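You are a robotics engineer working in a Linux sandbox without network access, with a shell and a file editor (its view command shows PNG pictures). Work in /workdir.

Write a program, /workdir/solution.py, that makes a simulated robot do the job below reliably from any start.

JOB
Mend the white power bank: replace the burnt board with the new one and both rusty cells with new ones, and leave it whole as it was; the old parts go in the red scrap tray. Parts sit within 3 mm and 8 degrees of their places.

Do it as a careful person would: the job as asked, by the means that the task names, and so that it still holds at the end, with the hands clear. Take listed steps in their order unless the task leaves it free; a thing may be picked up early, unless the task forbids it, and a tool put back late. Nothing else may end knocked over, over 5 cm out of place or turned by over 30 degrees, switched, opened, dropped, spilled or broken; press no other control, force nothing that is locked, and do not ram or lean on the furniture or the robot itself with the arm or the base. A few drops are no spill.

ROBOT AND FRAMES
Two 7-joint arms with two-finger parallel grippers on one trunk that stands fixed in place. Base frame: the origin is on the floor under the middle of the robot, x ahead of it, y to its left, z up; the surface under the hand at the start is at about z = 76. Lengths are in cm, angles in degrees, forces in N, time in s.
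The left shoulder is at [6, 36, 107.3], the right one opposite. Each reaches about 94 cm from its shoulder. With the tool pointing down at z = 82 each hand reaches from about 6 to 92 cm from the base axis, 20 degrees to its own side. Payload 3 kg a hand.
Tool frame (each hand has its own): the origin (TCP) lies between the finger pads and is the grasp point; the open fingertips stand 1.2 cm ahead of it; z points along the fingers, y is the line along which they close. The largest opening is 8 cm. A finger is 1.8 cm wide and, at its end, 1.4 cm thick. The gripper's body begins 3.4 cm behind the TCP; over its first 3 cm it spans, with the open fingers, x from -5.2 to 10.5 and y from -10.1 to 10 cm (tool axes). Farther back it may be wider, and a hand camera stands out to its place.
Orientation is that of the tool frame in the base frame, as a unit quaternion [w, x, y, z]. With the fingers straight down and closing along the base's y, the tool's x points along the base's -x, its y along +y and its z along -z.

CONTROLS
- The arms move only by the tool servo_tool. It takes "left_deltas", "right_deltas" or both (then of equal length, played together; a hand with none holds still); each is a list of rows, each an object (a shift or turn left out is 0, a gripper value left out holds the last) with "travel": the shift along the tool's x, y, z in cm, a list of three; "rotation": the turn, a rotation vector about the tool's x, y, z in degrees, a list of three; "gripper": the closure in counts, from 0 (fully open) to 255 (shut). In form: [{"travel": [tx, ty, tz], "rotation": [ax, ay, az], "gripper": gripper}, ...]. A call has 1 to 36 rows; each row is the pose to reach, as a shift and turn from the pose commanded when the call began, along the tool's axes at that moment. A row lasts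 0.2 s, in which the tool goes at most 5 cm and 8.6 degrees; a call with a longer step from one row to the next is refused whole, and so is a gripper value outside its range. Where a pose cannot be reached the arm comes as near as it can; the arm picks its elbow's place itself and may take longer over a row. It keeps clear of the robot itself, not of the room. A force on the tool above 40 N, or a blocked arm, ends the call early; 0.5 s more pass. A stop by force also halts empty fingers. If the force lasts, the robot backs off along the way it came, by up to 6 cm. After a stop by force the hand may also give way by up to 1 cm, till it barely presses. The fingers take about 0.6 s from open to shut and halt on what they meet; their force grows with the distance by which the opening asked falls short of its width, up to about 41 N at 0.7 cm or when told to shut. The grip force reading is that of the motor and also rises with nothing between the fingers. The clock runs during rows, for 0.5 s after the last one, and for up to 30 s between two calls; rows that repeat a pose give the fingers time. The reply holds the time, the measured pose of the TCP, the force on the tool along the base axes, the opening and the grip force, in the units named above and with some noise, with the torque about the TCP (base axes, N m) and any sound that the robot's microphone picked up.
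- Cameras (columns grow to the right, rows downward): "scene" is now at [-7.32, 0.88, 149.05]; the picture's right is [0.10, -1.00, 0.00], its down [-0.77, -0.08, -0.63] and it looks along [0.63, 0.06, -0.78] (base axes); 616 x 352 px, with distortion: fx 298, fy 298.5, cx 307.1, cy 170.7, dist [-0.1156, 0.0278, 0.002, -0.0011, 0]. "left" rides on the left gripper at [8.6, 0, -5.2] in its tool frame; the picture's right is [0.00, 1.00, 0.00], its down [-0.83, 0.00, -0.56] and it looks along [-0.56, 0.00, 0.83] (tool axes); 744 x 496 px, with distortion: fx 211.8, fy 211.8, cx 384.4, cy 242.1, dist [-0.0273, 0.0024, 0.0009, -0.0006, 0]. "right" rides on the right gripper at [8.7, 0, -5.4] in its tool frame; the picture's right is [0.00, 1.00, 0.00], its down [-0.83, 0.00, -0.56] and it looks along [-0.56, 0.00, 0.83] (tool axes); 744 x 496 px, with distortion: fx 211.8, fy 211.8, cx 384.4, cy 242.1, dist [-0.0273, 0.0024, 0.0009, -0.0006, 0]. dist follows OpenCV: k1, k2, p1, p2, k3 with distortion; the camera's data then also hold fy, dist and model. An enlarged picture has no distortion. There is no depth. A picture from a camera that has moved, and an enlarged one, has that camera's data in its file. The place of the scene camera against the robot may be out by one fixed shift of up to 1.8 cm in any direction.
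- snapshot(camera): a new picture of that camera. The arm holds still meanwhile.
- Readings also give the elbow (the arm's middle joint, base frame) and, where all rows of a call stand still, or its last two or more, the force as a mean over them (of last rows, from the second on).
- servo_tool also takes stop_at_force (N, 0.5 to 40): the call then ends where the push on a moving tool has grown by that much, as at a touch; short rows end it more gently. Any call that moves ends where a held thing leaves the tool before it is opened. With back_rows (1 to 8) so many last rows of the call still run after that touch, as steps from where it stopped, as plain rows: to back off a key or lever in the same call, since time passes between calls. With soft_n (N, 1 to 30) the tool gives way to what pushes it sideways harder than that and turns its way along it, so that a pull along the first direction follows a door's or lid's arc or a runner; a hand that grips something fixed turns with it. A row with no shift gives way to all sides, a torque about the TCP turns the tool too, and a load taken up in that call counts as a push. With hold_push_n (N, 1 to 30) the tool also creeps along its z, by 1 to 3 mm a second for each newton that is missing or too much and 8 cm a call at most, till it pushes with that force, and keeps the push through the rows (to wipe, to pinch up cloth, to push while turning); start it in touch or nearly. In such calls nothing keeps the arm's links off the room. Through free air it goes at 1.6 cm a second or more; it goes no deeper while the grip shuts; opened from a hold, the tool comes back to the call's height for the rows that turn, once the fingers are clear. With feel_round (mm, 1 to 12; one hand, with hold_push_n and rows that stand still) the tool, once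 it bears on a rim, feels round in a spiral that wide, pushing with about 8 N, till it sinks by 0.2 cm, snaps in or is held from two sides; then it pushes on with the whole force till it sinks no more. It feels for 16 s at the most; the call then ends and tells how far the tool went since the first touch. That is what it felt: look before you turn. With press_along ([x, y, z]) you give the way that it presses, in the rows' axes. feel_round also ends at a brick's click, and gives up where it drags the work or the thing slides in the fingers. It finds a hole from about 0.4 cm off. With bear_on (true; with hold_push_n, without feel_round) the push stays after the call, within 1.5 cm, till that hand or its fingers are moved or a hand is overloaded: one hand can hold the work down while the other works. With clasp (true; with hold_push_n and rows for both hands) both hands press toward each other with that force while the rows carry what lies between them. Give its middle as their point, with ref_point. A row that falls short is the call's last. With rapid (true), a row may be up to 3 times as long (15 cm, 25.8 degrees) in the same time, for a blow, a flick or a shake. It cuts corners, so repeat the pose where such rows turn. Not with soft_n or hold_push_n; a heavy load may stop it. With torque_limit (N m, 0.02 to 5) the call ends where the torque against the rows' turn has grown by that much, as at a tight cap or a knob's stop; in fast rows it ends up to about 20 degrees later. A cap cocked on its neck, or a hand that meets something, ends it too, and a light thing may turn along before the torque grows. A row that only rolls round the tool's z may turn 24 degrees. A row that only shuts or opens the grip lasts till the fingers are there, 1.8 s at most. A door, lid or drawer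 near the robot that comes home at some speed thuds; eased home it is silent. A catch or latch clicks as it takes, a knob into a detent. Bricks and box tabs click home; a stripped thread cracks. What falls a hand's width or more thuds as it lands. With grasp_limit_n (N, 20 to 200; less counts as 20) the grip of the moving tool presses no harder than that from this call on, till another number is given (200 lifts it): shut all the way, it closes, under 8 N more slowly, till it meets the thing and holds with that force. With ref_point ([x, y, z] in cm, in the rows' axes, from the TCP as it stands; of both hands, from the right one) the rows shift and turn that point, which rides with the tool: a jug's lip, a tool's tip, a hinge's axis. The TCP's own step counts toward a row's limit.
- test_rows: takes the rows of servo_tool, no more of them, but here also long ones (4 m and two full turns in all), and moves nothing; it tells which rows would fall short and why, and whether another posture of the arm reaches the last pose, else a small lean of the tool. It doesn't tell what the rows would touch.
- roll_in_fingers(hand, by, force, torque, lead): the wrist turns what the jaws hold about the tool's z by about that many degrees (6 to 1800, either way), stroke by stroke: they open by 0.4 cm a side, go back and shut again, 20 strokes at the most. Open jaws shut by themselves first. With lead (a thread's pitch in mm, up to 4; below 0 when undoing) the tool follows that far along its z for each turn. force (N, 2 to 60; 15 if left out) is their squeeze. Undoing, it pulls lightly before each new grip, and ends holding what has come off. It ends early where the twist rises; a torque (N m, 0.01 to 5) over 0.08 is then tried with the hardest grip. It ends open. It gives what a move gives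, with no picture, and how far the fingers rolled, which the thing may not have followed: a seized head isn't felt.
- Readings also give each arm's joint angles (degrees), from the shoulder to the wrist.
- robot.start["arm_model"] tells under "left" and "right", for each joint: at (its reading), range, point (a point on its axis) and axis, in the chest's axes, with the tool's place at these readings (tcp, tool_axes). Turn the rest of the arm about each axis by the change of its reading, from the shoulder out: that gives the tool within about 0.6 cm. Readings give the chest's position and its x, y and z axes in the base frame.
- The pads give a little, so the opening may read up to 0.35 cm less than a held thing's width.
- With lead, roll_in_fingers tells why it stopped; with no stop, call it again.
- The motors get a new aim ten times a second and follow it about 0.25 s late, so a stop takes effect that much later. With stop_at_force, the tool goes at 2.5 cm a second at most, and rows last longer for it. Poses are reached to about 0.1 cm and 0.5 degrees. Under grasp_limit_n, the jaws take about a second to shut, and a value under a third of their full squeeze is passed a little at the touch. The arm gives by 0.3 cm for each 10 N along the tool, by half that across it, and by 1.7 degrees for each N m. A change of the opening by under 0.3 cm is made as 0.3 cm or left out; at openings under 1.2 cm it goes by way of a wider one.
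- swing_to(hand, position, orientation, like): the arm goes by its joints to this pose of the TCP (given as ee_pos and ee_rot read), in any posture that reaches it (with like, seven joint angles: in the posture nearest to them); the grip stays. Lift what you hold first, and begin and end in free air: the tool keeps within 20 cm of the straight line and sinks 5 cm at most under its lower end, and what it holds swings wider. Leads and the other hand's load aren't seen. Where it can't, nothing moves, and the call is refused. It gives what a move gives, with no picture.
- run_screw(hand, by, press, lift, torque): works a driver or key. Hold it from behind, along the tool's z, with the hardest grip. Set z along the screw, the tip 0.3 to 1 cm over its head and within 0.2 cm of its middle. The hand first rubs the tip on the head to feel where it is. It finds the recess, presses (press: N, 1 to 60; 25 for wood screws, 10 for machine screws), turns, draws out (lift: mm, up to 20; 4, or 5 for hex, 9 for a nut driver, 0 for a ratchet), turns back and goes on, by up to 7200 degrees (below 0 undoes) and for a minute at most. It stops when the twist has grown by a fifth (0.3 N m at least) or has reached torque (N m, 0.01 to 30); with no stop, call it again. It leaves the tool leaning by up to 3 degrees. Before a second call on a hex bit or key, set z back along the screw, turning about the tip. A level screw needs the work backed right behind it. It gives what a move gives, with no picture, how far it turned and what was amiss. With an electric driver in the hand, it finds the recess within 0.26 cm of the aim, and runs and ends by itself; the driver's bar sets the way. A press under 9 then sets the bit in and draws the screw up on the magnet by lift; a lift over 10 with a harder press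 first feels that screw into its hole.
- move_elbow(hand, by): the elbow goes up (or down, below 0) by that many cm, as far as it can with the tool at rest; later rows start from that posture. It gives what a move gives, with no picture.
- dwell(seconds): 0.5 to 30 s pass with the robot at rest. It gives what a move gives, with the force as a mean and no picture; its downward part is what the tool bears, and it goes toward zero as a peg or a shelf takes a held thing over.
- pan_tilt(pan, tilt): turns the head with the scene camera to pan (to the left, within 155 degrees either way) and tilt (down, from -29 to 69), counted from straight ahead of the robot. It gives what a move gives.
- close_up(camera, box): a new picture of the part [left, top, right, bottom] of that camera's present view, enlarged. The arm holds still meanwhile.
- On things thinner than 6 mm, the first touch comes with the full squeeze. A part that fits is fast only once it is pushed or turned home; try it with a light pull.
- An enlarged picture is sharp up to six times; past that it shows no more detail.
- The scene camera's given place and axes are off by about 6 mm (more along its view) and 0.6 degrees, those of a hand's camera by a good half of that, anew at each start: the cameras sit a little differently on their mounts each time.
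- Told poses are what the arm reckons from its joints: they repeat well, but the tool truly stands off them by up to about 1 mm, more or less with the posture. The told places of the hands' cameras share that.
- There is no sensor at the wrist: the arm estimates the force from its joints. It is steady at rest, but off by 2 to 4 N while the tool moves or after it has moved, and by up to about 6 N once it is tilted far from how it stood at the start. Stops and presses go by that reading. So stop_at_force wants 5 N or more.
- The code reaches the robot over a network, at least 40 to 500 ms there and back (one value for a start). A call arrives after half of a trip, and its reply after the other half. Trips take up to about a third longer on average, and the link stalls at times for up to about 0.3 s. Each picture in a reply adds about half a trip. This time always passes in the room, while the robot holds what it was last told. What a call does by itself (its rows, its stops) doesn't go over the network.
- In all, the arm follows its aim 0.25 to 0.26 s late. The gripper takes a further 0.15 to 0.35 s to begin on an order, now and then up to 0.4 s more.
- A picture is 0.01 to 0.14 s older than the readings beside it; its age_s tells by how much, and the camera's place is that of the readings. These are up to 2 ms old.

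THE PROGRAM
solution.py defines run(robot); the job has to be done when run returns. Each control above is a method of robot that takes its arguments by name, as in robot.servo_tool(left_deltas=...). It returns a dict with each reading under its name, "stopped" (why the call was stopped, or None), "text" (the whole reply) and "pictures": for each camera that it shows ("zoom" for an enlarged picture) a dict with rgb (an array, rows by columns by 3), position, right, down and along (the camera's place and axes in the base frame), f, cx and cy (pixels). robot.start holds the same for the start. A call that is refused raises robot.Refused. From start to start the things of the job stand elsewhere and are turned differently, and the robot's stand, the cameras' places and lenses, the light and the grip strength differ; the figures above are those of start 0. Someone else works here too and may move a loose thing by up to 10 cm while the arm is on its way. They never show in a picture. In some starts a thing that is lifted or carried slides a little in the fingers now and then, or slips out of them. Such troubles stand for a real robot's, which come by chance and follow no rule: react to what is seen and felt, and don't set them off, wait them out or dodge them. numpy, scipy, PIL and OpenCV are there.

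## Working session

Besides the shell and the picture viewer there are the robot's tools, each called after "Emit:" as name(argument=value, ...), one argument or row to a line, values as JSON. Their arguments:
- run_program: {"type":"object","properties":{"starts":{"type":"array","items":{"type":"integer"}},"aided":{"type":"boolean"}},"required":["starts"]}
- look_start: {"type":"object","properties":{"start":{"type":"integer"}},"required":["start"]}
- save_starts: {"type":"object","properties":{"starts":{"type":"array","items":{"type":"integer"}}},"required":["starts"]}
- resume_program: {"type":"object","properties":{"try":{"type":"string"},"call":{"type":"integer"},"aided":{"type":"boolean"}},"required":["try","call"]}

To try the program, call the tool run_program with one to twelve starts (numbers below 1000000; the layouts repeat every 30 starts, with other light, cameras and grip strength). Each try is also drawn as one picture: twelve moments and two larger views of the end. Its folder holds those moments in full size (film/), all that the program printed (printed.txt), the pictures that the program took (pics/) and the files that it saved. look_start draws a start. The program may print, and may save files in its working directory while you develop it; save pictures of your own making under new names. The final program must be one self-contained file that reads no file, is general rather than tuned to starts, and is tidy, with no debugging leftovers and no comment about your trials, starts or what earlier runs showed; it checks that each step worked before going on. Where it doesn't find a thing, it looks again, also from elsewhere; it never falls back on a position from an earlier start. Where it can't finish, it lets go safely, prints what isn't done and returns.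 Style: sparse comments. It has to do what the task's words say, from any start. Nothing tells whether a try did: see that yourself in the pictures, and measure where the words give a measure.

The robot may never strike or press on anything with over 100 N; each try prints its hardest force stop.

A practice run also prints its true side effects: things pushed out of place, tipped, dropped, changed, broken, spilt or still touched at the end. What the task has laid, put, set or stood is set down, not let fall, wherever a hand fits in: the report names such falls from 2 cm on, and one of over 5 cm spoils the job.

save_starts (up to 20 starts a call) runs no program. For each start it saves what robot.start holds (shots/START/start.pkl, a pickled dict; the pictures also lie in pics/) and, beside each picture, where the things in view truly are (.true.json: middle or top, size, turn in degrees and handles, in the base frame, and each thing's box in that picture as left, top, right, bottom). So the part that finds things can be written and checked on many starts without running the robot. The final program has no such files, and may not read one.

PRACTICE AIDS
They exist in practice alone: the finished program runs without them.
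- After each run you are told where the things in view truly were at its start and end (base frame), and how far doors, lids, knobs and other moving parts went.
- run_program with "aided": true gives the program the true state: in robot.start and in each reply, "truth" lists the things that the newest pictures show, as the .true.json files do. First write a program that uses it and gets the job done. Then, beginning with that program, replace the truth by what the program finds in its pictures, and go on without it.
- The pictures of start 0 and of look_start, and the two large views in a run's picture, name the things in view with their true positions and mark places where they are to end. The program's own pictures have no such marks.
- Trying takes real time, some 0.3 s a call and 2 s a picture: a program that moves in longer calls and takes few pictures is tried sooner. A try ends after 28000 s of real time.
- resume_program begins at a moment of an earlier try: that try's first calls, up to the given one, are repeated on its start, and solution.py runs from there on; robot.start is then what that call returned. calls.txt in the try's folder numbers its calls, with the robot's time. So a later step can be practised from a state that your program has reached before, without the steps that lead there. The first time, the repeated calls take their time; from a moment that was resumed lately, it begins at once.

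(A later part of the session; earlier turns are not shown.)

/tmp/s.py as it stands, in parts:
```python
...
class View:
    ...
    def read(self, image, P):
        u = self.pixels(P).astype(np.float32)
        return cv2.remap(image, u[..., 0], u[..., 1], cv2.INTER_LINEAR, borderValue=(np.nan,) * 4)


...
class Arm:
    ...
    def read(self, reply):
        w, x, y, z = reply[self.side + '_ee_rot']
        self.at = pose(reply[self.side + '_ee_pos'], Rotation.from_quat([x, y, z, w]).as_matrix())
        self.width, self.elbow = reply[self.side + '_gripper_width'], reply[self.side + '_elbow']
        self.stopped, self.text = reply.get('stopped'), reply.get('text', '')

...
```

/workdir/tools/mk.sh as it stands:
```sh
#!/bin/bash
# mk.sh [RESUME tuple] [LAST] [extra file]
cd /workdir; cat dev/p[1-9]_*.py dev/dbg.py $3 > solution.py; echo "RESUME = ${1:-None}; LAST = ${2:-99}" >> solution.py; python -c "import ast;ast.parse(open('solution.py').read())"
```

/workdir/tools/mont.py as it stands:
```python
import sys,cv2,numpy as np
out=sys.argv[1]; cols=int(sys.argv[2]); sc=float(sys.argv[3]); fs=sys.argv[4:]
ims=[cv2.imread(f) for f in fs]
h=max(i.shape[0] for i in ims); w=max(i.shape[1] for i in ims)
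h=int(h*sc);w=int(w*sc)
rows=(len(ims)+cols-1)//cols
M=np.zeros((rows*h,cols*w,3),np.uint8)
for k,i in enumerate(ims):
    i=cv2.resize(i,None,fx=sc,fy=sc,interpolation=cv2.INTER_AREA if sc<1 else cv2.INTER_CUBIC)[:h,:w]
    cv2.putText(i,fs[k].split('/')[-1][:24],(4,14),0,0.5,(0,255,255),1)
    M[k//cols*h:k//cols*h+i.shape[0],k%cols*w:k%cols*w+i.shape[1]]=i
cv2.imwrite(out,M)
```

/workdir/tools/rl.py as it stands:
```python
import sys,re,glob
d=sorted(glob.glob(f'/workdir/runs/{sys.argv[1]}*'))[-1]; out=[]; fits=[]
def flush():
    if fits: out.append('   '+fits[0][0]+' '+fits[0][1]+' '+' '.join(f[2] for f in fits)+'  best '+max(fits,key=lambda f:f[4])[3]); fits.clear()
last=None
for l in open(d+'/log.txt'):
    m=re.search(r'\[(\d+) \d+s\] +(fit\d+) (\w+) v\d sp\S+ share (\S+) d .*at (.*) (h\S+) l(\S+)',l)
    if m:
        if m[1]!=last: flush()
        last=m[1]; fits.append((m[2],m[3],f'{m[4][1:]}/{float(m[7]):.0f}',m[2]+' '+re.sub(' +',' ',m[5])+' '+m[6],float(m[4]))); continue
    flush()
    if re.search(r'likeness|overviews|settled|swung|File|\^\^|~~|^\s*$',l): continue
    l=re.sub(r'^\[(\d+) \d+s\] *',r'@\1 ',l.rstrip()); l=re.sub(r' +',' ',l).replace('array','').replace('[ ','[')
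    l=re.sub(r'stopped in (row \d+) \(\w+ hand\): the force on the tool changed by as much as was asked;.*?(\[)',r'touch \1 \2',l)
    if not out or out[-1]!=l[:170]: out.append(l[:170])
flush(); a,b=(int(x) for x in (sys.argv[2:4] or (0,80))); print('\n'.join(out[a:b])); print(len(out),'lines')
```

Emit:
resume_program(
  try="036_start186",
  call=198,
)

```text
start 186: the program ran to its end; ended at 579 s after 138 calls; force stops 0; side effects: pb burnt was dropped, not set down; picture: runs/047_start186/film.png
truly, at the start (base frame, cm): green cell middle [46.9, -12.7, 79.2], turned 64.0 degrees; green cell middle [72.5, 0.9, 79.2], turned -143.0 degrees; new board middle [70.0, -14.9, 76.6], turned -178.0 degrees; white outer shell middle [60.0, -4.0, 83.5], turned -90.0 degrees; burnt board middle [60.0, -4.0, 86.4], turned -90.0 degrees; scrap top [60.0, 14.5, 76.4], turned -90.0 degrees; alcohol dish middle [79.0, -28.0, 84.4], slid to -0.0 (shut 0.0, open 0.7); new parts stand middle [59.6, -22.5, 76.7], turned -90.0 degrees; alcohol dispenser middle [79.0, -28.0, 79.7], turned 90.0 degrees; glue tin lid middle [79.0, -18.0, 77.7], turned 90.0 degrees; tin of ultraviolet glue middle [79.0, -18.0, 77.0], turned 90.0 degrees; tool pot middle [79.5, -8.8, 80.9], turned 90.0 degrees; red scrap tray middle [60.0, 14.5, 77.2], turned -90.0 degrees; blue bench vice middle [60.9, -4.0, 78.0], turned -90.0 degrees; screen cleaner spray trigger middle [93.6, -7.5, 94.0], turned to -0.0 degrees (shut 0.0, open 20.0); screen cleaner spray middle [90.5, -7.5, 87.2], turned -180.0 degrees
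truly, at the end (base frame, cm): green cell middle [46.9, -12.7, 79.2], turned 64.0 degrees; green cell middle [60.0, -2.9, 82.0], turned -90.0 degrees; green cell middle [72.5, 0.9, 79.2], turned -143.0 degrees; green cell middle [60.0, -7.1, 82.0], turned -90.0 degrees; orange cell spacer middle [50.1, 31.9, 76.7], turned -90.0 degrees; new board middle [68.7, -12.8, 76.6], turned -124.0 degrees; white outer shell middle [16.5, -13.9, 6.0], turned -104.0 degrees; burnt board middle [54.1, 3.4, 76.6], turned -117.0 degrees; rusty cell middle [60.0, -0.8, 82.0], turned -90.0 degrees; rusty cell middle [60.0, -5.0, 82.0], turned -90.0 degrees; scrap top [60.0, 14.5, 76.4], turned -90.0 degrees; new parts stand middle [59.6, -22.5, 76.7], turned -90.0 degrees
truly, parts that move: alcohol dish slides from 0 (shut) to 7 (open) mm: -0 at the start, -0 to -0 on the way, -0 at the end; screen cleaner spray trigger turns from 0 (shut) to 20 (open) degrees: -0 at the start, -0 to -0 on the way, -0 at the end; cell charger key slides from 0 (shut) to 2 (open) mm: -0 at the start, -0 to -0 on the way, -0 at the end; warming plate dial turns from -90 (shut) to 90 (open) degrees: -90 at the start, -90 to -90 on the way, -90 at the end; warming plate key slides from 0 (shut) to 2 (open) mm: -0 at the start, -0 to -0 on the way, -0 at the end; ultraviolet lamp box key slides from 0 (shut) to 2 (open) mm: -0 at the start, -0 to -0 on the way, -0 at the end; ultraviolet box lid turns from 0 (shut) to 100 (open) degrees: -0 at the start, -0 to -0 on the way, -0 at the end
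```

```bash
cd /workdir && python tools/rl.py 047 0 110 | grep -v "^   fit" | cut -c1-150
```

```text
@224 find SPACER 1.43 (([57.24, 6.78, 79.02]), 'h-89 l23')
@224 find BOARD 0.67 (([78.7 , 3.83, 78.09]), 'h-90 l6')
@250 find SPACER 1.43 (([57.36, 6.7 , 78.86]), 'h91 l24')
@250 find BOARD 0.67 (([78.73, 3.86, 78.06]), 'h-89 l8')
@250 find BOARD_BACK 1.23 (([68.93, -12.86, 77.21]), 'h56 l3')
@250 STEP 1 spacer state 30
@256 plan spacer left None None
@258 plan spacer left (([2.2 , -1.42, -25. , 0. ]), 2.3, 0) [57.26 8.07 80.34 3.96 -0.67 -89.25]
@266 jaws 0 -> 2.3 [57.15 8.07 80.37]
@267 picked spacer w 2.3 hold [-0.02 0. 0. 0. 0.06 0. ]
@269 hold True [0.03 0. -0.04 -0.29 0.41 -0.91] w 2.3
@270 choose (([49.96, 34.14, 77.4 , -25.41, 0.3 , -90.97]), 'lean 0')
@273 hold True [0.03 -0. -0.04 -0.25 0.43 -0.83] w 2.3
@276 servo_tool {'stop_at_force': 6} STOP: touch row 9 [] [49.9, 34.15, 77.47] F [0.0, 0.2, 0.4] w 2.3
@276 lower short 0.08 [-0.02 -0.06 -0.08 -0.03 0.03 -0.22]
@281 plan spacer left (([-0. , -1.42, 0. , 0. ]), 2.3, 0.0) [49.92 31.96 77.42 -0.32 0.04 -89.78]
@289 jaws 0 -> 2.3 [49.93 31.93 77.42]
@290 picked spacer w 2.3 hold [0.06 0. 0.08 0. 0.16 0. ]
@292 hold True [0.07 0. 0.05 0.02 0.08 -0.14] w 2.3
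@293 choose (([49.96, 31.91, 77.47, -0.08, -0.02, -90.14]), 'lean 0')
@294 hold True [0.08 0. 0.05 0.02 0.09 -0.14] w 2.3
@297 servo_tool {'stop_at_force': 6} STOP: touch row 10 [] [50.04, 31.86, 77.41] F [-1.4, 2.1, -1.3] w 2.3
@297 lower short -0.06 [-0.04 0.08 0.06 -0.22 -0.15 0.02]
@300 DONE spacer
@328 find BOARD 0.66 (([78.75, 3.96, 77.96]), 'h83 l13')
@328 find BOARD_BACK 1.19 (([68.9 , -13.05, 77.06]), 'h57 l5')
@328 STEP 1 board state 31
@332 plan new board right None None
@332 Trouble: Traceback (most recent call last):
 try: job.persist(attempt); LOG('DONE', name)
 if attempt():
 return job.take(thing, job.seats) and job.lay(thing, job.spots)
 raise Trouble(f'there is no way to take the {thing.name}')
<run_path>.Trouble: there is no way to take the new board
@334 END
49 lines
```

```bash
cd /workdir && python tools/rl.py 047 0 110 | grep "^   fit" | tail -2 | cut -c1-260; ls runs/047_start186/fit*.jpg | tail -1; python tools/mont.py pics/m.png 2 0.7 $(ls runs/047_start186/fit*.jpg | tail -9 | head -1) $(ls runs/047_start186/fit*.jpg | tail -18 | head -1)
```

```text
   fit035 BOARD .53/3 .52/4 .53/3 .48/2  best fit035 [ 68.73 -12.84 77.07] h-123.9
   fit039 BOARD .48/2 .48/2 .48/2 .48/1 .48/1 .48/1 .47/2 .36/15 .22/92 .25/92 .91/173 .96/175 .99/178 .00/179 .99/179 .99/178 .88/175 .28/90 .23/89 .34/24 .48/5 .48/3  best fit052 [ 68.71 -12.84 77.21] h-123.9
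runs/047_start186/fit060.jpg
```

View /workdir/pics/m.png

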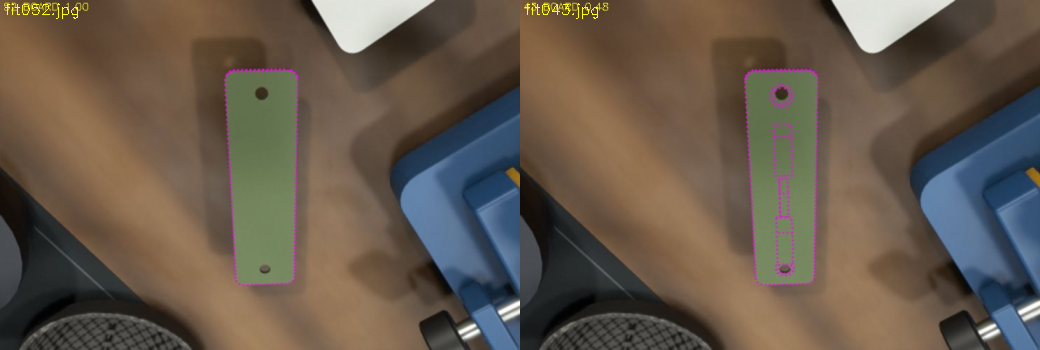

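```bash
cd /workdir && cp -r dev dev_bak_1630 2>/dev/null; awk 'length>120 {print FILENAME": "FNR}' dev/p[1-6]_*.py; cat dev/p[1-6]_*.py > /tmp/s.py; python - <<'EOF'
import ast,re,collections
s=open('/tmp/s.py').read(); t=ast.parse(s)
words=collections.Counter(re.findall(r'[A-Za-z_]\w*',s))
names=set()
for n in ast.walk(t):
    if isinstance(n,(ast.FunctionDef,ast.ClassDef)): names.add(n.name)
    if isinstance(n,ast.Name) and isinstance(n.ctx,ast.Store): names.add(n.id)
    if isinstance(n,ast.Attribute) and isinstance(n.ctx,ast.Store): names.add(n.attr)
    if isinstance(n,ast.alias): names.add(n.asname or n.name)
    if isinstance(n,ast.arg): names.add(n.arg)
print([n for n in names if words[n]<2])
for f in ast.walk(t):
    if isinstance(f,ast.FunctionDef):
        st={n.id for n in ast.walk(f) if isinstance(n,ast.Name) and isinstance(n.ctx,ast.Store)}|{a.arg for a in f.args.args}
        ld={n.id for n in ast.walk(f) if isinstance(n,ast.Name) and isinstance(n.ctx,ast.Load)}
        u=st-ld-{'_','self'}
        if u: print(f.name,u)
EOF
tools/mk.sh; cat tools/sm.py | head -40
```

```text
['run', '__post_init__']
warmth {'g'}
import sys,re,glob
# one compact paragraph for each run
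for r in sys.argv[1:]:
    for d in (sorted(glob.glob(f'/workdir/runs/{r}_start*')) if re.fullmatch(r'0\d\d',r) else [sorted(glob.glob(f'/workdir/runs/*_start{r}'))[-1]]):
        L=open(d+'/log.txt').read().split('\n'); out=[]; k=0; npl={}
        for l in L:
            m=re.search(r'STEP (\d+)',l)
            if m: k=int(m[1]); continue
            b=re.sub(r'^\[(\d+) \d+s\] *',r'@\1 ',l); b=re.sub(r' +',' ',b).replace('array','').replace('[ ','[')
            m=re.search(r'share (\S+)',l); s=re.search(r'lower short (\S+)',l); p=re.search(r' plan ',l)
            if p: npl[k]=npl.get(k,0)+1
            bad=(m and float(m[1])<0.5) or re.search(r'short:|swung|DROP|LOST|RECOVER|Trouble:|Error|hold False|seated False|choose None|camera False|feel_round|test_rows|traces agree -?0.[012]|button_up|Refused',l) \
                or (s and abs(float(s[1]))>0.3 and k!=13) or ('STOP' in l and not re.search(r'heard: (pop|snap)|STOP: None \[\]',l) and not ("'stop_at_force': 6" in l and 'as much as was asked' in l and 'heard' not in l)) or (p and npl[k]>1) or (' find ' in l and k>0)
            if bad: out.append(f'  s{k} '+re.sub(r'stopped in (row \d+) \(\w+ hand\): the force on the tool changed by as much as was asked;.*?(\[)',r'touch \1 \2',b)[:190])
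        print('==',d.split('/')[-1],'last step',k,re.sub(' +',' ',L[-2])[:70],'snap' if any('snap' in l for l in L) else 'NO SNAP'); print('\n'.join(out[:int(40)]))
```

Emit:
run_program(
  starts=[1066,1067,1068,1069,1070,1071,1072,1073],
)

```text
start 1066: the program ran to its end; ended at 658 s after 355 calls; force stops 0; side effects: none; picture: runs/048_start1066/film.png
truly, at the start (base frame, cm): green cell middle [73.8, 8.9, 79.2], turned 163.0 degrees; green cell middle [48.1, 3.4, 79.2], turned -87.0 degrees; new board middle [58.3, -10.3, 77.4], turned -17.0 degrees; white outer shell middle [60.0, 6.0, 83.5], turned -90.0 degrees; burnt board middle [60.0, 6.0, 86.4], turned -90.0 degrees; scrap top [60.0, 24.5, 76.4], turned -90.0 degrees; red scrap tray middle [60.0, 24.5, 77.2], turned -90.0 degrees; warming plate dial middle [78.0, 30.8, 79.1], turned to -90.0 degrees (shut -90.0, open 90.0); warming plate key middle [78.6, 25.2, 79.3], slid to -0.0 (shut 0.0, open 0.2); warming plate middle [85.3, 33.0, 79.7], turned -90.0 degrees; ultraviolet lamp box key middle [78.7, 53.0, 77.9], slid to -0.0 (shut 0.0, open 0.2); blue bench vice middle [60.9, 6.0, 78.0], turned -90.0 degrees; new parts stand middle [61.6, -15.3, 76.7], turned -113.0 degrees; cell charger key middle [80.2, 9.7, 78.6], slid to -0.0 (shut 0.0, open 0.2); cell charger middle [85.3, 13.0, 77.4], turned -90.0 degrees; ultraviolet box lid middle [85.1, 60.0, 82.1], turned to -0.0 degrees (shut 0.0, open 100.0)
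truly, at the end (base frame, cm): green cell middle [60.0, 5.0, 82.0], turned 95.0 degrees; green cell middle [60.0, 9.2, 82.0], turned -133.0 degrees; orange cell spacer middle [60.1, 6.0, 85.6], turned -90.0 degrees; new board middle [60.1, 6.0, 86.4], turned -90.0 degrees; white outer shell middle [60.0, 6.0, 83.5], turned -90.0 degrees; burnt board middle [59.9, 21.8, 77.0], turned 0.0 degrees; rusty cell middle [59.3, 28.8, 77.3], turned -104.0 degrees; rusty cell middle [58.9, 19.7, 77.3], turned 85.0 degrees; scrap top [59.9, 23.8, 76.4], turned -89.0 degrees; red scrap tray middle [59.9, 23.8, 77.2], turned -89.0 degrees
truly, parts that move: warming plate dial turns from -90 (shut) to 90 (open) degrees: -90 at the start, -90 to -90 on the way, -90 at the end; warming plate key slides from 0 (shut) to 2 (open) mm: -0 at the start, -0 to -0 on the way, -0 at the end; ultraviolet lamp box key slides from 0 (shut) to 2 (open) mm: -0 at the start, -0 to -0 on the way, -0 at the end; cell charger key slides from 0 (shut) to 2 (open) mm: -0 at the start, -0 to -0 on the way, -0 at the end; ultraviolet box lid turns from 0 (shut) to 100 (open) degrees: -0 at the start, -0 to -0 on the way, -0 at the end; alcohol dish slides from 0 (shut) to 7 (open) mm: -0 at the start, -0 to -0 on the way, -0 at the end; screen cleaner spray trigger turns from 0 (shut) to 20 (open) degrees: -0 at the start, -0 to -0 on the way, -0 at the end
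The power bank is mended and the old parts are in the scrap tray.

start 1067: the program ran to its end; ended at 592 s after 318 calls; force stops 0; side effects: none; picture: runs/048_start1067/film.png
truly, at the start (base frame, cm): green cell middle [42.6, -24.7, 79.2], turned 70.0 degrees; green cell middle [43.9, -15.2, 79.2], turned -139.0 degrees; new board middle [49.5, -29.5, 77.3], turned -13.0 degrees; white outer shell middle [55.0, -9.0, 83.5], turned -90.0 degrees; burnt board middle [55.0, -9.0, 86.4], turned -90.0 degrees; scrap top [55.0, 9.5, 76.4], turned -90.0 degrees; new parts stand middle [56.1, -31.0, 76.7], turned -126.0 degrees; red scrap tray middle [55.0, 9.5, 77.2], turned -90.0 degrees; alcohol dish middle [74.0, -33.0, 84.4], slid to -0.0 (shut 0.0, open 0.7); warming plate key middle [73.6, 10.2, 79.3], slid to -0.0 (shut 0.0, open 0.2); warming plate dial middle [73.0, 15.8, 79.1], turned to -90.0 degrees (shut -90.0, open 90.0); blue bench vice middle [55.9, -9.0, 78.0], turned -90.0 degrees; alcohol dispenser middle [74.0, -33.0, 79.7], turned 90.0 degrees; glue tin lid middle [74.0, -23.0, 77.7], turned 90.0 degrees; warming plate middle [80.3, 18.0, 79.7], turned -90.0 degrees; cell charger key middle [75.2, -5.3, 78.6], slid to -0.0 (shut 0.0, open 0.2)
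truly, at the end (base frame, cm): green cell middle [55.0, -5.8, 82.0], turned 57.0 degrees; green cell middle [55.0, -10.0, 82.0], turned -126.0 degrees; orange cell spacer middle [55.0, -8.9, 85.6], turned -90.0 degrees; new board middle [55.0, -8.9, 86.4], turned -90.0 degrees; white outer shell middle [55.0, -9.0, 83.5], turned -90.0 degrees; burnt board middle [54.8, 11.7, 77.0], turned -180.0 degrees; rusty cell middle [55.5, 5.0, 77.3], turned -105.0 degrees; rusty cell middle [54.4, 14.4, 77.3], turned -90.0 degrees; scrap top [55.0, 9.5, 76.4], turned -90.0 degrees; new parts stand middle [56.1, -31.0, 76.7], turned -126.0 degrees; alcohol dish middle [74.0, -33.0, 84.4], slid to -0.0 (shut 0.0, open 0.7); ultraviolet lamp box key middle [73.7, 38.0, 77.9], slid to -0.0 (shut 0.0, open 0.2); alcohol dispenser middle [74.0, -33.0, 79.7], turned 90.0 degrees
truly, parts that move: alcohol dish slides from 0 (shut) to 7 (open) mm: -0 at the start, -0 to -0 on the way, -0 at the end; warming plate key slides from 0 (shut) to 2 (open) mm: -0 at the start, -0 to -0 on the way, -0 at the end; warming plate dial turns from -90 (shut) to 90 (open) degrees: -90 at the start, -90 to -90 on the way, -90 at the end; cell charger key slides from 0 (shut) to 2 (open) mm: -0 at the start, -0 to -0 on the way, -0 at the end; ultraviolet lamp box key slides from 0 (shut) to 2 (open) mm: -0 at the start, -0 to -0 on the way, -0 at the end; screen cleaner spray trigger turns from 0 (shut) to 20 (open) degrees: -0 at the start, -0 to -0 on the way, -0 at the end; ultraviolet box lid turns from 0 (shut) to 100 (open) degrees: -0 at the start, -0 to -0 on the way, -0 at the end
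The power bank is mended and the old parts are in the scrap tray.

start 1068: the program ran to its end; ended at 804 s after 427 calls; force stops 0; side effects: none; picture: runs/048_start1068/film.png
truly, at the start (base frame, cm): green cell middle [37.7, -9.7, 79.2], turned 145.0 degrees; green cell middle [42.2, -11.7, 76.9], turned 92.0 degrees; new board middle [61.8, -7.6, 76.6], turned 107.0 degrees; white outer shell middle [50.0, 11.0, 83.5], turned -90.0 degrees; burnt board middle [50.0, 11.0, 86.4], turned -90.0 degrees; scrap top [50.0, 29.5, 76.4], turned -90.0 degrees; new parts stand middle [50.0, -4.7, 76.7], turned -90.0 degrees; warming plate dial middle [68.0, 35.8, 79.1], turned to -90.0 degrees (shut -90.0, open 90.0); red scrap tray middle [50.0, 29.5, 77.2], turned -90.0 degrees; warming plate key middle [68.6, 30.2, 79.3], slid to -0.0 (shut 0.0, open 0.2); blue bench vice middle [50.9, 11.0, 78.0], turned -90.0 degrees; warming plate middle [75.3, 38.0, 79.7], turned -90.0 degrees; alcohol dish middle [69.0, -13.0, 84.4], slid to -0.0 (shut 0.0, open 0.7); cell charger key middle [70.2, 14.7, 78.6], slid to -0.0 (shut 0.0, open 0.2); alcohol dispenser middle [69.0, -13.0, 79.7], turned 90.0 degrees; glue tin lid middle [69.0, -3.0, 77.7], turned 90.0 degrees
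truly, at the end (base frame, cm): green cell middle [50.1, 14.2, 82.0], turned 124.0 degrees; green cell middle [50.0, 10.0, 82.0], turned 116.0 degrees; orange cell spacer middle [50.0, 11.0, 85.6], turned -90.0 degrees; new board middle [50.0, 11.1, 86.4], turned -90.0 degrees; white outer shell middle [50.0, 11.0, 83.5], turned -90.0 degrees; burnt board middle [50.0, 31.6, 77.0], turned 0.0 degrees; rusty cell middle [48.8, 25.3, 77.3], turned 90.0 degrees; rusty cell middle [49.5, 34.4, 77.3], turned 90.0 degrees; scrap top [50.0, 29.6, 76.4], turned -90.0 degrees; red scrap tray middle [50.0, 29.6, 77.2], turned -90.0 degrees; warming plate dial middle [68.0, 35.8, 79.1], turned to -90.0 degrees (shut -90.0, open 90.0); ultraviolet lamp box key middle [68.7, 58.0, 77.9], slid to -0.0 (shut 0.0, open 0.2); warming plate key middle [68.6, 30.2, 79.3], slid to -0.0 (shut 0.0, open 0.2); flex cable end middle [68.5, -66.0, 77.9], turned to -0.0 degrees (shut -100.0, open 100.0); warming plate middle [75.3, 38.0, 79.7], turned -90.0 degrees; blue back cover middle [71.5, -35.1, 76.1], turned -2.0 degrees
truly, parts that move: warming plate dial turns from -90 (shut) to 90 (open) degrees: -90 at the start, -90 to -90 on the way, -90 at the end; warming plate key slides from 0 (shut) to 2 (open) mm: -0 at the start, -0 to -0 on the way, -0 at the end; alcohol dish slides from 0 (shut) to 7 (open) mm: -0 at the start, -0 to -0 on the way, -0 at the end; cell charger key slides from 0 (shut) to 2 (open) mm: -0 at the start, -0 to -0 on the way, -0 at the end; ultraviolet lamp box key slides from 0 (shut) to 2 (open) mm: -0 at the start, -0 to -0 on the way, -0 at the end; screen cleaner spray trigger turns from 0 (shut) to 20 (open) degrees: -0 at the start, -0 to -0 on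 the way, -0 at the end; flex cable end turns from -100 (shut) to 100 (open) degrees: -0 at the start, -0 to -0 on the way, -0 at the end; ultraviolet box lid turns from 0 (shut) to 100 (open) degrees: -0 at the start, -0 to -0 on the way, -0 at the end
The power bank is mended and the old parts are in the scrap tray.

start 1069: the program ran to its end; ended at 517 s after 317 calls; force stops 0; side effects: none; picture: runs/048_start1069/film.png
truly, at the start (base frame, cm): green cell middle [60.7, -25.1, 79.6], turned -51.0 degrees; green cell middle [72.5, -7.9, 79.2], turned 54.0 degrees; new board middle [49.3, -24.5, 76.6], turned 179.0 degrees; white outer shell middle [60.0, -4.0, 83.5], turned -90.0 degrees; burnt board middle [60.0, -4.0, 86.4], turned -90.0 degrees; scrap top [60.0, 14.5, 76.4], turned -90.0 degrees; red scrap tray middle [60.0, 14.5, 77.2], turned -90.0 degrees; alcohol dish middle [79.0, -28.0, 84.4], slid to -0.0 (shut 0.0, open 0.7); blue bench vice middle [60.9, -4.0, 78.0], turned -90.0 degrees; new parts stand middle [62.5, -25.7, 76.7], turned -90.0 degrees; alcohol dispenser middle [79.0, -28.0, 79.7], turned 90.0 degrees; warming plate key middle [78.6, 15.2, 79.3], slid to -0.0 (shut 0.0, open 0.2); warming plate dial middle [78.0, 20.8, 79.1], turned to -90.0 degrees (shut -90.0, open 90.0); glue tin lid middle [79.0, -18.0, 77.7], turned 90.0 degrees; tin of ultraviolet glue middle [79.0, -18.0, 77.0], turned 90.0 degrees; cell charger key middle [80.2, -0.3, 78.6], slid to -0.0 (shut 0.0, open 0.2)
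truly, at the end (base frame, cm): green cell middle [60.0, -5.1, 82.0], turned -41.0 degrees; green cell middle [60.0, -0.8, 82.0], turned 152.0 degrees; orange cell spacer middle [60.0, -4.0, 85.6], turned -90.0 degrees; new board middle [60.1, -3.9, 86.4], turned -90.0 degrees; white outer shell middle [60.0, -4.0, 83.5], turned -90.0 degrees; burnt board middle [60.0, 16.8, 77.0], turned 1.0 degrees; rusty cell middle [59.8, 10.0, 77.3], turned -105.0 degrees; rusty cell middle [59.4, 19.4, 77.3], turned 87.0 degrees; scrap top [60.0, 14.8, 76.4], turned -90.0 degrees; new parts stand middle [62.5, -25.7, 76.7], turned -90.0 degrees
truly, parts that move: alcohol dish slides from 0 (shut) to 7 (open) mm: -0 at the start, -0 to -0 on the way, -0 at the end; warming plate key slides from 0 (shut) to 2 (open) mm: -0 at the start, -0 to -0 on the way, -0 at the end; warming plate dial turns from -90 (shut) to 90 (open) degrees: -90 at the start, -90 to -90 on the way, -90 at the end; cell charger key slides from 0 (shut) to 2 (open) mm: -0 at the start, -0 to -0 on the way, -0 at the end; screen cleaner spray trigger turns from 0 (shut) to 20 (open) degrees: -0 at the start, -0 to -0 on the way, -0 at the end; ultraviolet lamp box key slides from 0 (shut) to 2 (open) mm: -0 at the start, -0 to -0 on the way, -0 at the end; ultraviolet box lid turns from 0 (shut) to 100 (open) degrees: -0 at the start, -0 to -0 on the way, -0 at the end
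The power bank is mended and the old parts are in the scrap tray.

start 1070: the program ran to its end; ended at 549 s after 315 calls; force stops 0; side effects: none; picture: runs/048_start1070/film.png
truly, at the start (base frame, cm): green cell middle [49.8, -27.2, 79.2], turned -166.0 degrees; green cell middle [59.9, -19.2, 79.2], turned -161.0 degrees; new board middle [40.7, -12.5, 76.8], turned 150.0 degrees; white outer shell middle [50.0, 1.0, 83.5], turned -90.0 degrees; burnt board middle [50.0, 1.0, 86.4], turned -90.0 degrees; scrap top [50.0, 19.5, 76.4], turned -90.0 degrees; alcohol dish middle [69.0, -23.0, 84.4], slid to -0.0 (shut 0.0, open 0.7); warming plate dial middle [68.0, 25.8, 79.1], turned to -90.0 degrees (shut -90.0, open 90.0); warming plate key middle [68.6, 20.2, 79.3], slid to -0.0 (shut 0.0, open 0.2); red scrap tray middle [50.0, 19.5, 77.2], turned -90.0 degrees; warming plate middle [75.3, 28.0, 79.7], turned -90.0 degrees; alcohol dispenser middle [69.0, -23.0, 79.7], turned 90.0 degrees; glue tin lid middle [69.0, -13.0, 77.7], turned 90.0 degrees; tin of ultraviolet glue middle [69.0, -13.0, 77.0], turned 90.0 degrees; new parts stand middle [49.2, -16.1, 76.7], turned -83.0 degrees; screen cleaner spray trigger middle [83.6, -2.5, 94.0], turned to -0.0 degrees (shut 0.0, open 20.0)
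truly, at the end (base frame, cm): green cell middle [50.0, -0.1, 82.0], turned -146.0 degrees; green cell middle [50.0, 4.1, 82.0], turned 179.0 degrees; orange cell spacer middle [50.0, 1.0, 85.6], turned -90.0 degrees; new board middle [50.0, 1.0, 86.4], turned -90.0 degrees; white outer shell middle [50.0, 1.0, 83.5], turned -90.0 degrees; burnt board middle [50.2, 21.5, 77.0], turned -1.0 degrees; rusty cell middle [49.6, 24.5, 77.3], turned -94.0 degrees; rusty cell middle [50.6, 15.7, 77.3], turned -90.0 degrees; scrap top [50.3, 19.4, 76.4], turned -90.0 degrees; ultraviolet lamp box key middle [68.7, 48.0, 77.9], slid to -0.0 (shut 0.0, open 0.2); ultraviolet box lid middle [75.1, 55.0, 82.1], turned to -0.0 degrees (shut 0.0, open 100.0); red scrap tray middle [50.3, 19.4, 77.2], turned -90.0 degrees; blue back cover middle [71.5, -45.1, 76.1], turned -2.0 degrees; alcohol dish middle [69.0, -23.0, 84.4], slid to -0.0 (shut 0.0, open 0.7); warming plate dial middle [68.0, 25.8, 79.1], turned to -90.0 degrees (shut -90.0, open 90.0); ultraviolet lamp box middle [75.3, 55.0, 78.8], turned -90.0 degrees
truly, parts that move: alcohol dish slides from 0 (shut) to 7 (open) mm: -0 at the start, -0 to -0 on the way, -0 at the end; warming plate dial turns from -90 (shut) to 90 (open) degrees: -90 at the start, -90 to -90 on the way, -90 at the end; warming plate key slides from 0 (shut) to 2 (open) mm: -0 at the start, -0 to -0 on the way, -0 at the end; screen cleaner spray trigger turns from 0 (shut) to 20 (open) degrees: -0 at the start, -0 to -0 on the way, -0 at the end; ultraviolet lamp box key slides from 0 (shut) to 2 (open) mm: -0 at the start, -0 to -0 on the way, -0 at the end; ultraviolet box lid turns from 0 (shut) to 100 (open) degrees: -0 at the start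, -0 to -0 on the way, -0 at the end; cell charger key slides from 0 (shut) to 2 (open) mm: -0 at the start, -0 to -0 on the way, -0 at the end
The power bank is mended and the old parts are in the scrap tray.

start 1071: the program ran to its end; ended at 580 s after 307 calls; force stops 0; side effects: none; picture: runs/048_start1071/film.png
truly, at the start (base frame, cm): green cell middle [50.3, -9.5, 79.2], turned 64.0 degrees; green cell middle [70.0, 8.6, 79.2], turned -149.0 degrees; new board middle [50.3, -0.2, 76.6], turned -11.0 degrees; white outer shell middle [60.0, 11.0, 83.5], turned -90.0 degrees; burnt board middle [60.0, 11.0, 86.4], turned -90.0 degrees; scrap top [60.0, 29.5, 76.4], turned -90.0 degrees; alcohol dish middle [79.0, -13.0, 84.4], slid to -0.0 (shut 0.0, open 0.7); new parts stand middle [59.6, -7.5, 76.7], turned -90.0 degrees; alcohol dispenser middle [79.0, -13.0, 79.7], turned 90.0 degrees; red scrap tray middle [60.0, 29.5, 77.2], turned -90.0 degrees; glue tin lid middle [79.0, -3.0, 77.7], turned 90.0 degrees; tin of ultraviolet glue middle [79.0, -3.0, 77.0], turned 90.0 degrees; blue back cover middle [81.5, -35.1, 76.1], turned -2.0 degrees; glue brush middle [87.0, -7.1, 76.6], turned 96.0 degrees; warming plate dial middle [78.0, 35.8, 79.1], turned to -90.0 degrees (shut -90.0, open 90.0); tool pot middle [79.5, 6.2, 80.9], turned 90.0 degrees
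truly, at the end (base frame, cm): green cell middle [60.0, 10.0, 82.0], turned 56.0 degrees; green cell middle [60.0, 14.2, 82.0], turned 156.0 degrees; orange cell spacer middle [60.0, 11.0, 85.6], turned -90.0 degrees; new board middle [60.0, 11.0, 86.4], turned -90.0 degrees; white outer shell middle [60.0, 11.0, 83.5], turned -90.0 degrees; burnt board middle [60.0, 27.1, 77.0], turned 0.0 degrees; rusty cell middle [59.6, 33.8, 77.3], turned -105.0 degrees; rusty cell middle [60.4, 24.5, 77.3], turned -86.0 degrees; scrap top [60.1, 29.1, 76.4], turned -90.0 degrees; red scrap tray middle [60.1, 29.1, 77.2], turned -90.0 degrees
truly, parts that move: alcohol dish slides from 0 (shut) to 7 (open) mm: -0 at the start, -0 to -0 on the way, -0 at the end; warming plate dial turns from -90 (shut) to 90 (open) degrees: -90 at the start, -90 to -90 on the way, -90 at the end; screen cleaner spray trigger turns from 0 (shut) to 20 (open) degrees: -0 at the start, -0 to -0 on the way, -0 at the end; cell charger key slides from 0 (shut) to 2 (open) mm: -0 at the start, -0 to -0 on the way, -0 at the end; warming plate key slides from 0 (shut) to 2 (open) mm: -0 at the start, -0 to -0 on the way, -0 at the end; ultraviolet lamp box key slides from 0 (shut) to 2 (open) mm: -0 at the start, -0 to -0 on the way, -0 at the end; ultraviolet box lid turns from 0 (shut) to 100 (open) degrees: -0 at the start, -0 to -0 on the way, -0 at the end
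The power bank is mended and the old parts are in the scrap tray.

start 1072: the program ran to its end; ended at 704 s after 371 calls; force stops 0; side effects: none; picture: runs/048_start1072/film.png
truly, at the start (base frame, cm): green cell middle [51.7, -9.9, 79.2], turned -46.0 degrees; green cell middle [70.8, -28.7, 79.2], turned -29.0 degrees; new board middle [49.2, -23.7, 76.6], turned 14.0 degrees; white outer shell middle [60.0, -4.0, 83.5], turned -90.0 degrees; burnt board middle [60.0, -4.0, 86.4], turned -90.0 degrees; scrap top [60.0, 14.5, 76.4], turned -90.0 degrees; red scrap tray middle [60.0, 14.5, 77.2], turned -90.0 degrees; new parts stand middle [59.6, -22.5, 76.7], turned -90.0 degrees; blue bench vice middle [60.9, -4.0, 78.0], turned -90.0 degrees; alcohol dish middle [79.0, -28.0, 84.4], slid to -0.0 (shut 0.0, open 0.7); warming plate dial middle [78.0, 20.8, 79.1], turned to -90.0 degrees (shut -90.0, open 90.0); warming plate key middle [78.6, 15.2, 79.3], slid to -0.0 (shut 0.0, open 0.2); alcohol dispenser middle [79.0, -28.0, 79.7], turned 90.0 degrees; glue tin lid middle [79.0, -18.0, 77.7], turned 90.0 degrees; tool pot middle [79.5, -8.8, 80.9], turned 90.0 degrees; tin of ultraviolet glue middle [79.0, -18.0, 77.0], turned 90.0 degrees
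truly, at the end (base frame, cm): green cell middle [60.0, -5.1, 82.0], turned -17.0 degrees; green cell middle [60.0, -0.9, 82.0], turned 11.0 degrees; orange cell spacer middle [60.1, -4.0, 85.6], turned -90.0 degrees; new board middle [60.1, -4.0, 86.4], turned -90.0 degrees; white outer shell middle [60.0, -4.0, 83.5], turned -90.0 degrees; burnt board middle [60.0, 16.7, 77.0], turned 0.0 degrees; rusty cell middle [60.7, 10.1, 77.3], turned -105.0 degrees; rusty cell middle [59.3, 20.2, 77.3], turned -93.0 degrees; scrap top [60.0, 14.8, 76.4], turned -90.0 degrees; new parts stand middle [59.6, -22.5, 76.7], turned -90.0 degrees
truly, parts that move: alcohol dish slides from 0 (shut) to 7 (open) mm: -0 at the start, -0 to -0 on the way, -0 at the end; warming plate dial turns from -90 (shut) to 90 (open) degrees: -90 at the start, -90 to -90 on the way, -90 at the end; warming plate key slides from 0 (shut) to 2 (open) mm: -0 at the start, -0 to -0 on the way, -0 at the end; screen cleaner spray trigger turns from 0 (shut) to 20 (open) degrees: -0 at the start, -0 to -0 on the way, -0 at the end; cell charger key slides from 0 (shut) to 2 (open) mm: -0 at the start, -0 to -0 on the way, -0 at the end; ultraviolet lamp box key slides from 0 (shut) to 2 (open) mm: -0 at the start, -0 to -0 on the way, -0 at the end; ultraviolet box lid turns from 0 (shut) to 100 (open) degrees: -0 at the start, -0 to -0 on the way, -0 at the end
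The power bank is mended and the old parts are in the scrap tray.

start 1073: the program ran to its end; ended at 617 s after 309 calls; force stops 0; side effects: none; picture: runs/048_start1073/film.png
truly, at the start (base frame, cm): green cell middle [49.3, 3.7, 79.2], turned -11.0 degrees; green cell middle [47.7, -2.2, 79.2], turned -33.0 degrees; new board middle [60.8, -23.5, 78.0], turned -46.0 degrees; white outer shell middle [60.0, 1.0, 83.5], turned -90.0 degrees; burnt board middle [60.0, 1.0, 86.4], turned -90.0 degrees; scrap top [60.0, 19.5, 76.4], turned -90.0 degrees; new parts stand middle [59.2, -18.7, 76.7], turned -77.0 degrees; alcohol dish middle [79.0, -23.0, 84.4], slid to -0.0 (shut 0.0, open 0.7); red scrap tray middle [60.0, 19.5, 77.2], turned -90.0 degrees; blue bench vice middle [60.9, 1.0, 78.0], turned -90.0 degrees; alcohol dispenser middle [79.0, -23.0, 79.7], turned 90.0 degrees; glue tin lid middle [79.0, -13.0, 77.7], turned 90.0 degrees; tin of ultraviolet glue middle [79.0, -13.0, 77.0], turned 90.0 degrees; tool pot middle [79.5, -3.8, 80.9], turned 90.0 degrees; warming plate dial middle [78.0, 25.8, 79.1], turned to -90.0 degrees (shut -90.0, open 90.0); warming plate key middle [78.6, 20.2, 79.3], slid to -0.0 (shut 0.0, open 0.2)
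truly, at the end (base frame, cm): green cell middle [60.0, 0.0, 82.0], turned -43.0 degrees; green cell middle [60.0, 4.2, 82.0], turned -85.0 degrees; orange cell spacer middle [60.0, 1.0, 85.6], turned -90.0 degrees; new board middle [60.1, 1.0, 86.4], turned -90.0 degrees; white outer shell middle [60.0, 1.0, 83.5], turned -90.0 degrees; burnt board middle [59.9, 17.2, 77.0], turned 0.0 degrees; rusty cell middle [61.4, 23.3, 77.3], turned -104.0 degrees; rusty cell middle [60.4, 14.7, 77.3], turned 90.0 degrees; scrap top [60.0, 19.3, 76.4], turned -90.0 degrees
truly, parts that move: alcohol dish slides from 0 (shut) to 7 (open) mm: -0 at the start, -0 to -0 on the way, -0 at the end; warming plate dial turns from -90 (shut) to 90 (open) degrees: -90 at the start, -90 to -90 on the way, -90 at the end; warming plate key slides from 0 (shut) to 2 (open) mm: -0 at the start, -0 to -0 on the way, -0 at the end; screen cleaner spray trigger turns from 0 (shut) to 20 (open) degrees: -0 at the start, -0 to -0 on the way, -0 at the end; cell charger key slides from 0 (shut) to 2 (open) mm: -0 at the start, -0 to -0 on the way, -0 at the end; ultraviolet lamp box key slides from 0 (shut) to 2 (open) mm: -0 at the start, -0 to -0 on the way, -0 at the end; ultraviolet box lid turns from 0 (shut) to 100 (open) degrees: -0 at the start, -0 to -0 on the way, -0 at the end
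The power bank is mended and the old parts are in the scrap tray.
```

```bash
cd /workdir; python tools/sm.py 048 | grep -v " fit[0-9]" | grep -v "plan new board" | cut -c1-170
```

```text
== 048_start1066 last step 14 [355 658s] END [123.3 68.4 121.5 149. 135. 89.3 118.9] snap
  s8 @163 swung left [-123.3, 68.4, 121.5, 143.6, -52.5, 89.3, 26.7] -> [-7.7, -30.1, -9.9, 148.3, -5.8, 61.8, -13.5] None
== 048_start1067 last step 14 [318 592s] END [122.7 68.6 121.5 158. 133.3 90.1 118.3] snap
  s7 @137 swung left [-122.7, 68.6, 121.5, 143.3, -52.5, 90.1, 26.4] -> [-7.4, -30.2, -10.3, 148.3, -5.8, 61.6, -13.4] None
  s11 @247 test_rows: right hand would fall short: row 4, 5 (row 4: joint 7 at its end (1 is at the shoulder); short by 0.2 cm and 36.0 degrees; another posture of the ar
== 048_start1068 last step 14 [424 803s] END [128.9 64.4 123.5 153.3 145.3 83.6 127.1] snap
  s9 @195 button_up False [-10.14 0.3 -5.69]
  s9 @200 plan new cell left (([-0. , -5.7, -45. , 0. ]), 1.75, 0.0) [39.75 -11.79 77.55 1.51 -43.66 -178.02]
  s9 @219 servo_tool {'stop_at_force': 7} STOP: stopped in row 2 (left hand): the arm was blocked (forearm on something outside); the commanded pose is now the measured o
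  s9 @220 servo_tool {'stop_at_force': 7} STOP: stopped in row 5 (left hand): the arm was blocked (forearm on something outside); the commanded pose is now the measured o
  s9 @220 lower short 1.36 [-1.01 0.42 -0.92 -0.98 -0.28 0.2 ]
  s9 @264 swung left [-128.3, 62.0, 122.8, 144.6, -48.2, 83.6, 22.3] -> [-7.4, -30.2, -10.2, 148.2, -5.8, 61.7, -13.5] None
  s9 @266 plan new cell left (([-0., -5., 0., 0.]), 1.75, 0.0) [37.9 -10.92 81. 0.2 -0.02 -75.34]
  s11 @327 traces agree 0.08
== 048_start1069 last step 14 [317 517s] END [127.8 62.3 123. 148.7 134.4 88.9 119.1] snap
  s7 @139 swung left [-127.8, 62.3, 123.0, 144.5, -48.4, 84.4, 23.1] -> [-7.4, -30.4, -10.2, 148.5, -5.8, 61.5, -13.6] None
== 048_start1070 last step 14 [315 549s] END [ 55.1 40.7 77.5 154.7 26.7 79.4 96.6] snap

== 048_start1071 last step 14 [307 580s] END [ 55.2 53.7 63.2 148.4 43.8 88.1 110.5] snap

== 048_start1072 last step 14 [371 704s] END [128.1 62. 122.9 148.7 134.7 88.8 118.7] snap
  s7 @137 swung left [-128.1, 62.0, 122.9, 144.4, -48.0, 83.9, 22.6] -> [-7.5, -30.1, -10.2, 148.1, -5.7, 61.8, -13.6] None
  s10 @226 LOST spacer in examine line 1201
  s10 @226 RECOVER spacer loose
  s10 @255 find SPACER 1.42 (([58.72, 27.13, 76.76]), 'h73 l0')
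  s10 @259 plan spacer left (([-0. , -1.42, 0. , 0. ]), 2.3, 0.0) [58.72 27.13 77.44 0.29 0.01 -107.35]
  s11 @293 test_rows: right hand would fall short: row 4, 5 (row 4: joint 7 at its end (1 is at the shoulder); short by 0.1 cm and 13.0 degrees; another posture of the ar
== 048_start1073 last step 14 [309 616s] END [129.3 67.7 123.4 149. 141.9 89.3 122.6] snap
  s7 @134 swung left [-129.3, 59.5, 123.4, 144.3, -46.5, 82.2, 21.0] -> [-7.6, -30.2, -10.1, 148.3, -5.8, 61.6, -13.5] None
  s8 @158 swung left [-123.2, 67.7, 121.4, 143.2, -52.1, 89.3, 25.9] -> [-7.6, -30.3, -10.0, 148.5, -5.9, 61.4, -13.6] None
```

```bash
cd /workdir && grep -v " fit[0-9]\|likeness" runs/048_start1068/log.txt | awk -F'[[ ]' '$2>=186 && $2<=268' | sed 's/  */ /g; s/array//g' | cut -c1-330; grep -l "forearm\|upper arm\|was blocked" runs/*/log.txt; ls runs/048_start1068/film
```

```text
[186 369s] servo_tool {'stop_at_force': 6} STOP: stopped in row 20 (left hand): the force on the tool changed by as much as was asked; the commanded pose now lies on the row's line, as far along as the tool got [] [50.05, 14.09, 83.78] F [-0.2, 1.2, 3.1] w 1.75
[186 369s] lower short -0.01 [-0.02 0.06 0.01 -0. -0.1 0.03]
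[189 372s] seated True 0.9727312775330397 [-0.12 0.05 0.05 -0.17 0.24 -0.32]
[189 372s] STEP 9 fitting the second new cell (real 705s)
[195 384s] button_up False [-10.14 0.3 -5.69]
[195 384s] plan new cell right None None
[200 392s] plan new cell left (([ -0. , -5.7, -45. , 0. ]), 1.75, 0.0) [ 39.75 -11.79 77.55 1.51 -43.66 -178.02]
[209 410s] jaws 0 -> 1.73 [ 39.78 -11.84 77.72]
[210 412s] picked new cell w 1.73 hold [-0.46 0. 0.5 0. 0.2 0. ]
[212 414s] hold True [-0.5 0.03 0.53 -0.12 0.07 0.24] w 1.73
[213 414s] choose (([ 37.96, -18.25, 81.72, -45.07, 0.13, -89.81]), 'lean 0')
[217 423s] hold True [-0.52 0.02 0.56 -0.15 0.05 0.29] w 1.73
[219 427s] servo_tool {'stop_at_force': 7} STOP: stopped in row 2 (left hand): the arm was blocked (forearm on something outside); the commanded pose is now the measured one [] [38.28, -18.27, 83.14] F [1.4, -1.2, 2.2] w 1.73
[220 429s] servo_tool {'stop_at_force': 7} STOP: stopped in row 5 (left hand): the arm was blocked (forearm on something outside); the commanded pose is now the measured one [] [38.39, -18.28, 83.09] F [0.4, -0.8, 1.8] w 1.73
[220 429s] lower short 1.36 [-1.01 0.42 -0.92 -0.98 -0.28 0.2 ]
[221 429s] hold True [-0.52 0.02 0.56 -0.14 0.12 0.28] w 1.73
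[252 476s] overviews 2
[253 476s] choose (([ 37.59, -10.32, 81.72, -39.16, -22.42, -59.78]), 'lean 0')
[255 485s] hold True [-0.54 0.04 0.57 -0.02 -0.04 -0.06] w 1.73
[258 495s] servo_tool {'stop_at_force': 6} STOP: stopped in row 10 (left hand): the force on the tool changed by as much as was asked; the commanded pose now lies on the row's line, as far along as the tool got [] [37.54, -10.3, 81.76] F [1.0, -1.5, 3.3] w 1.73
[258 495s] lower short 0.04 [-0.01 -0.01 -0.04 0.15 0.35 -0.07]
[264 511s] swung left [-128.3, 62.0, 122.8, 144.6, -48.2, 83.6, 22.3] -> [-7.4, -30.2, -10.2, 148.2, -5.8, 61.7, -13.5] None
[266 511s] plan new cell left (([-0., -5., 0., 0.]), 1.75, 0.0) [ 37.9 -10.92 81. 0.2 -0.02 -75.34]
runs/048_start1068/log.txt
00_0s.png
01_28s.png
02_54s.png
03_122s.png
04_157s.png
05_204s.png
06_255s.png
07_318s.png
08_399s.png
09_551s.png
10_681s.png
11_804s.png
```

```bash
cd /workdir && cat > solution.py <<'EOF'
import cv2, numpy as np
def run(robot):
    s = robot.start
    print({k: v for k, v in s.items() if k not in ('pictures', 'text', 'arm_model')})
    print(s.get('text'))
    robot.pan_tilt(pan=10, tilt=45)
    robot.snapshot(camera='scene')
    robot.pan_tilt(pan=50, tilt=20)
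    robot.snapshot(camera='scene')
    robot.snapshot(camera='right')
EOF
sed -n 217,222p runs/048_start1068/calls.txt
```

```text
217 422.9 s close_up
218 425.0 s servo_tool
219 427.3 s servo_tool
220 428.9 s servo_tool
221 429.3 s close_up
222 431.9 s servo_tool
```

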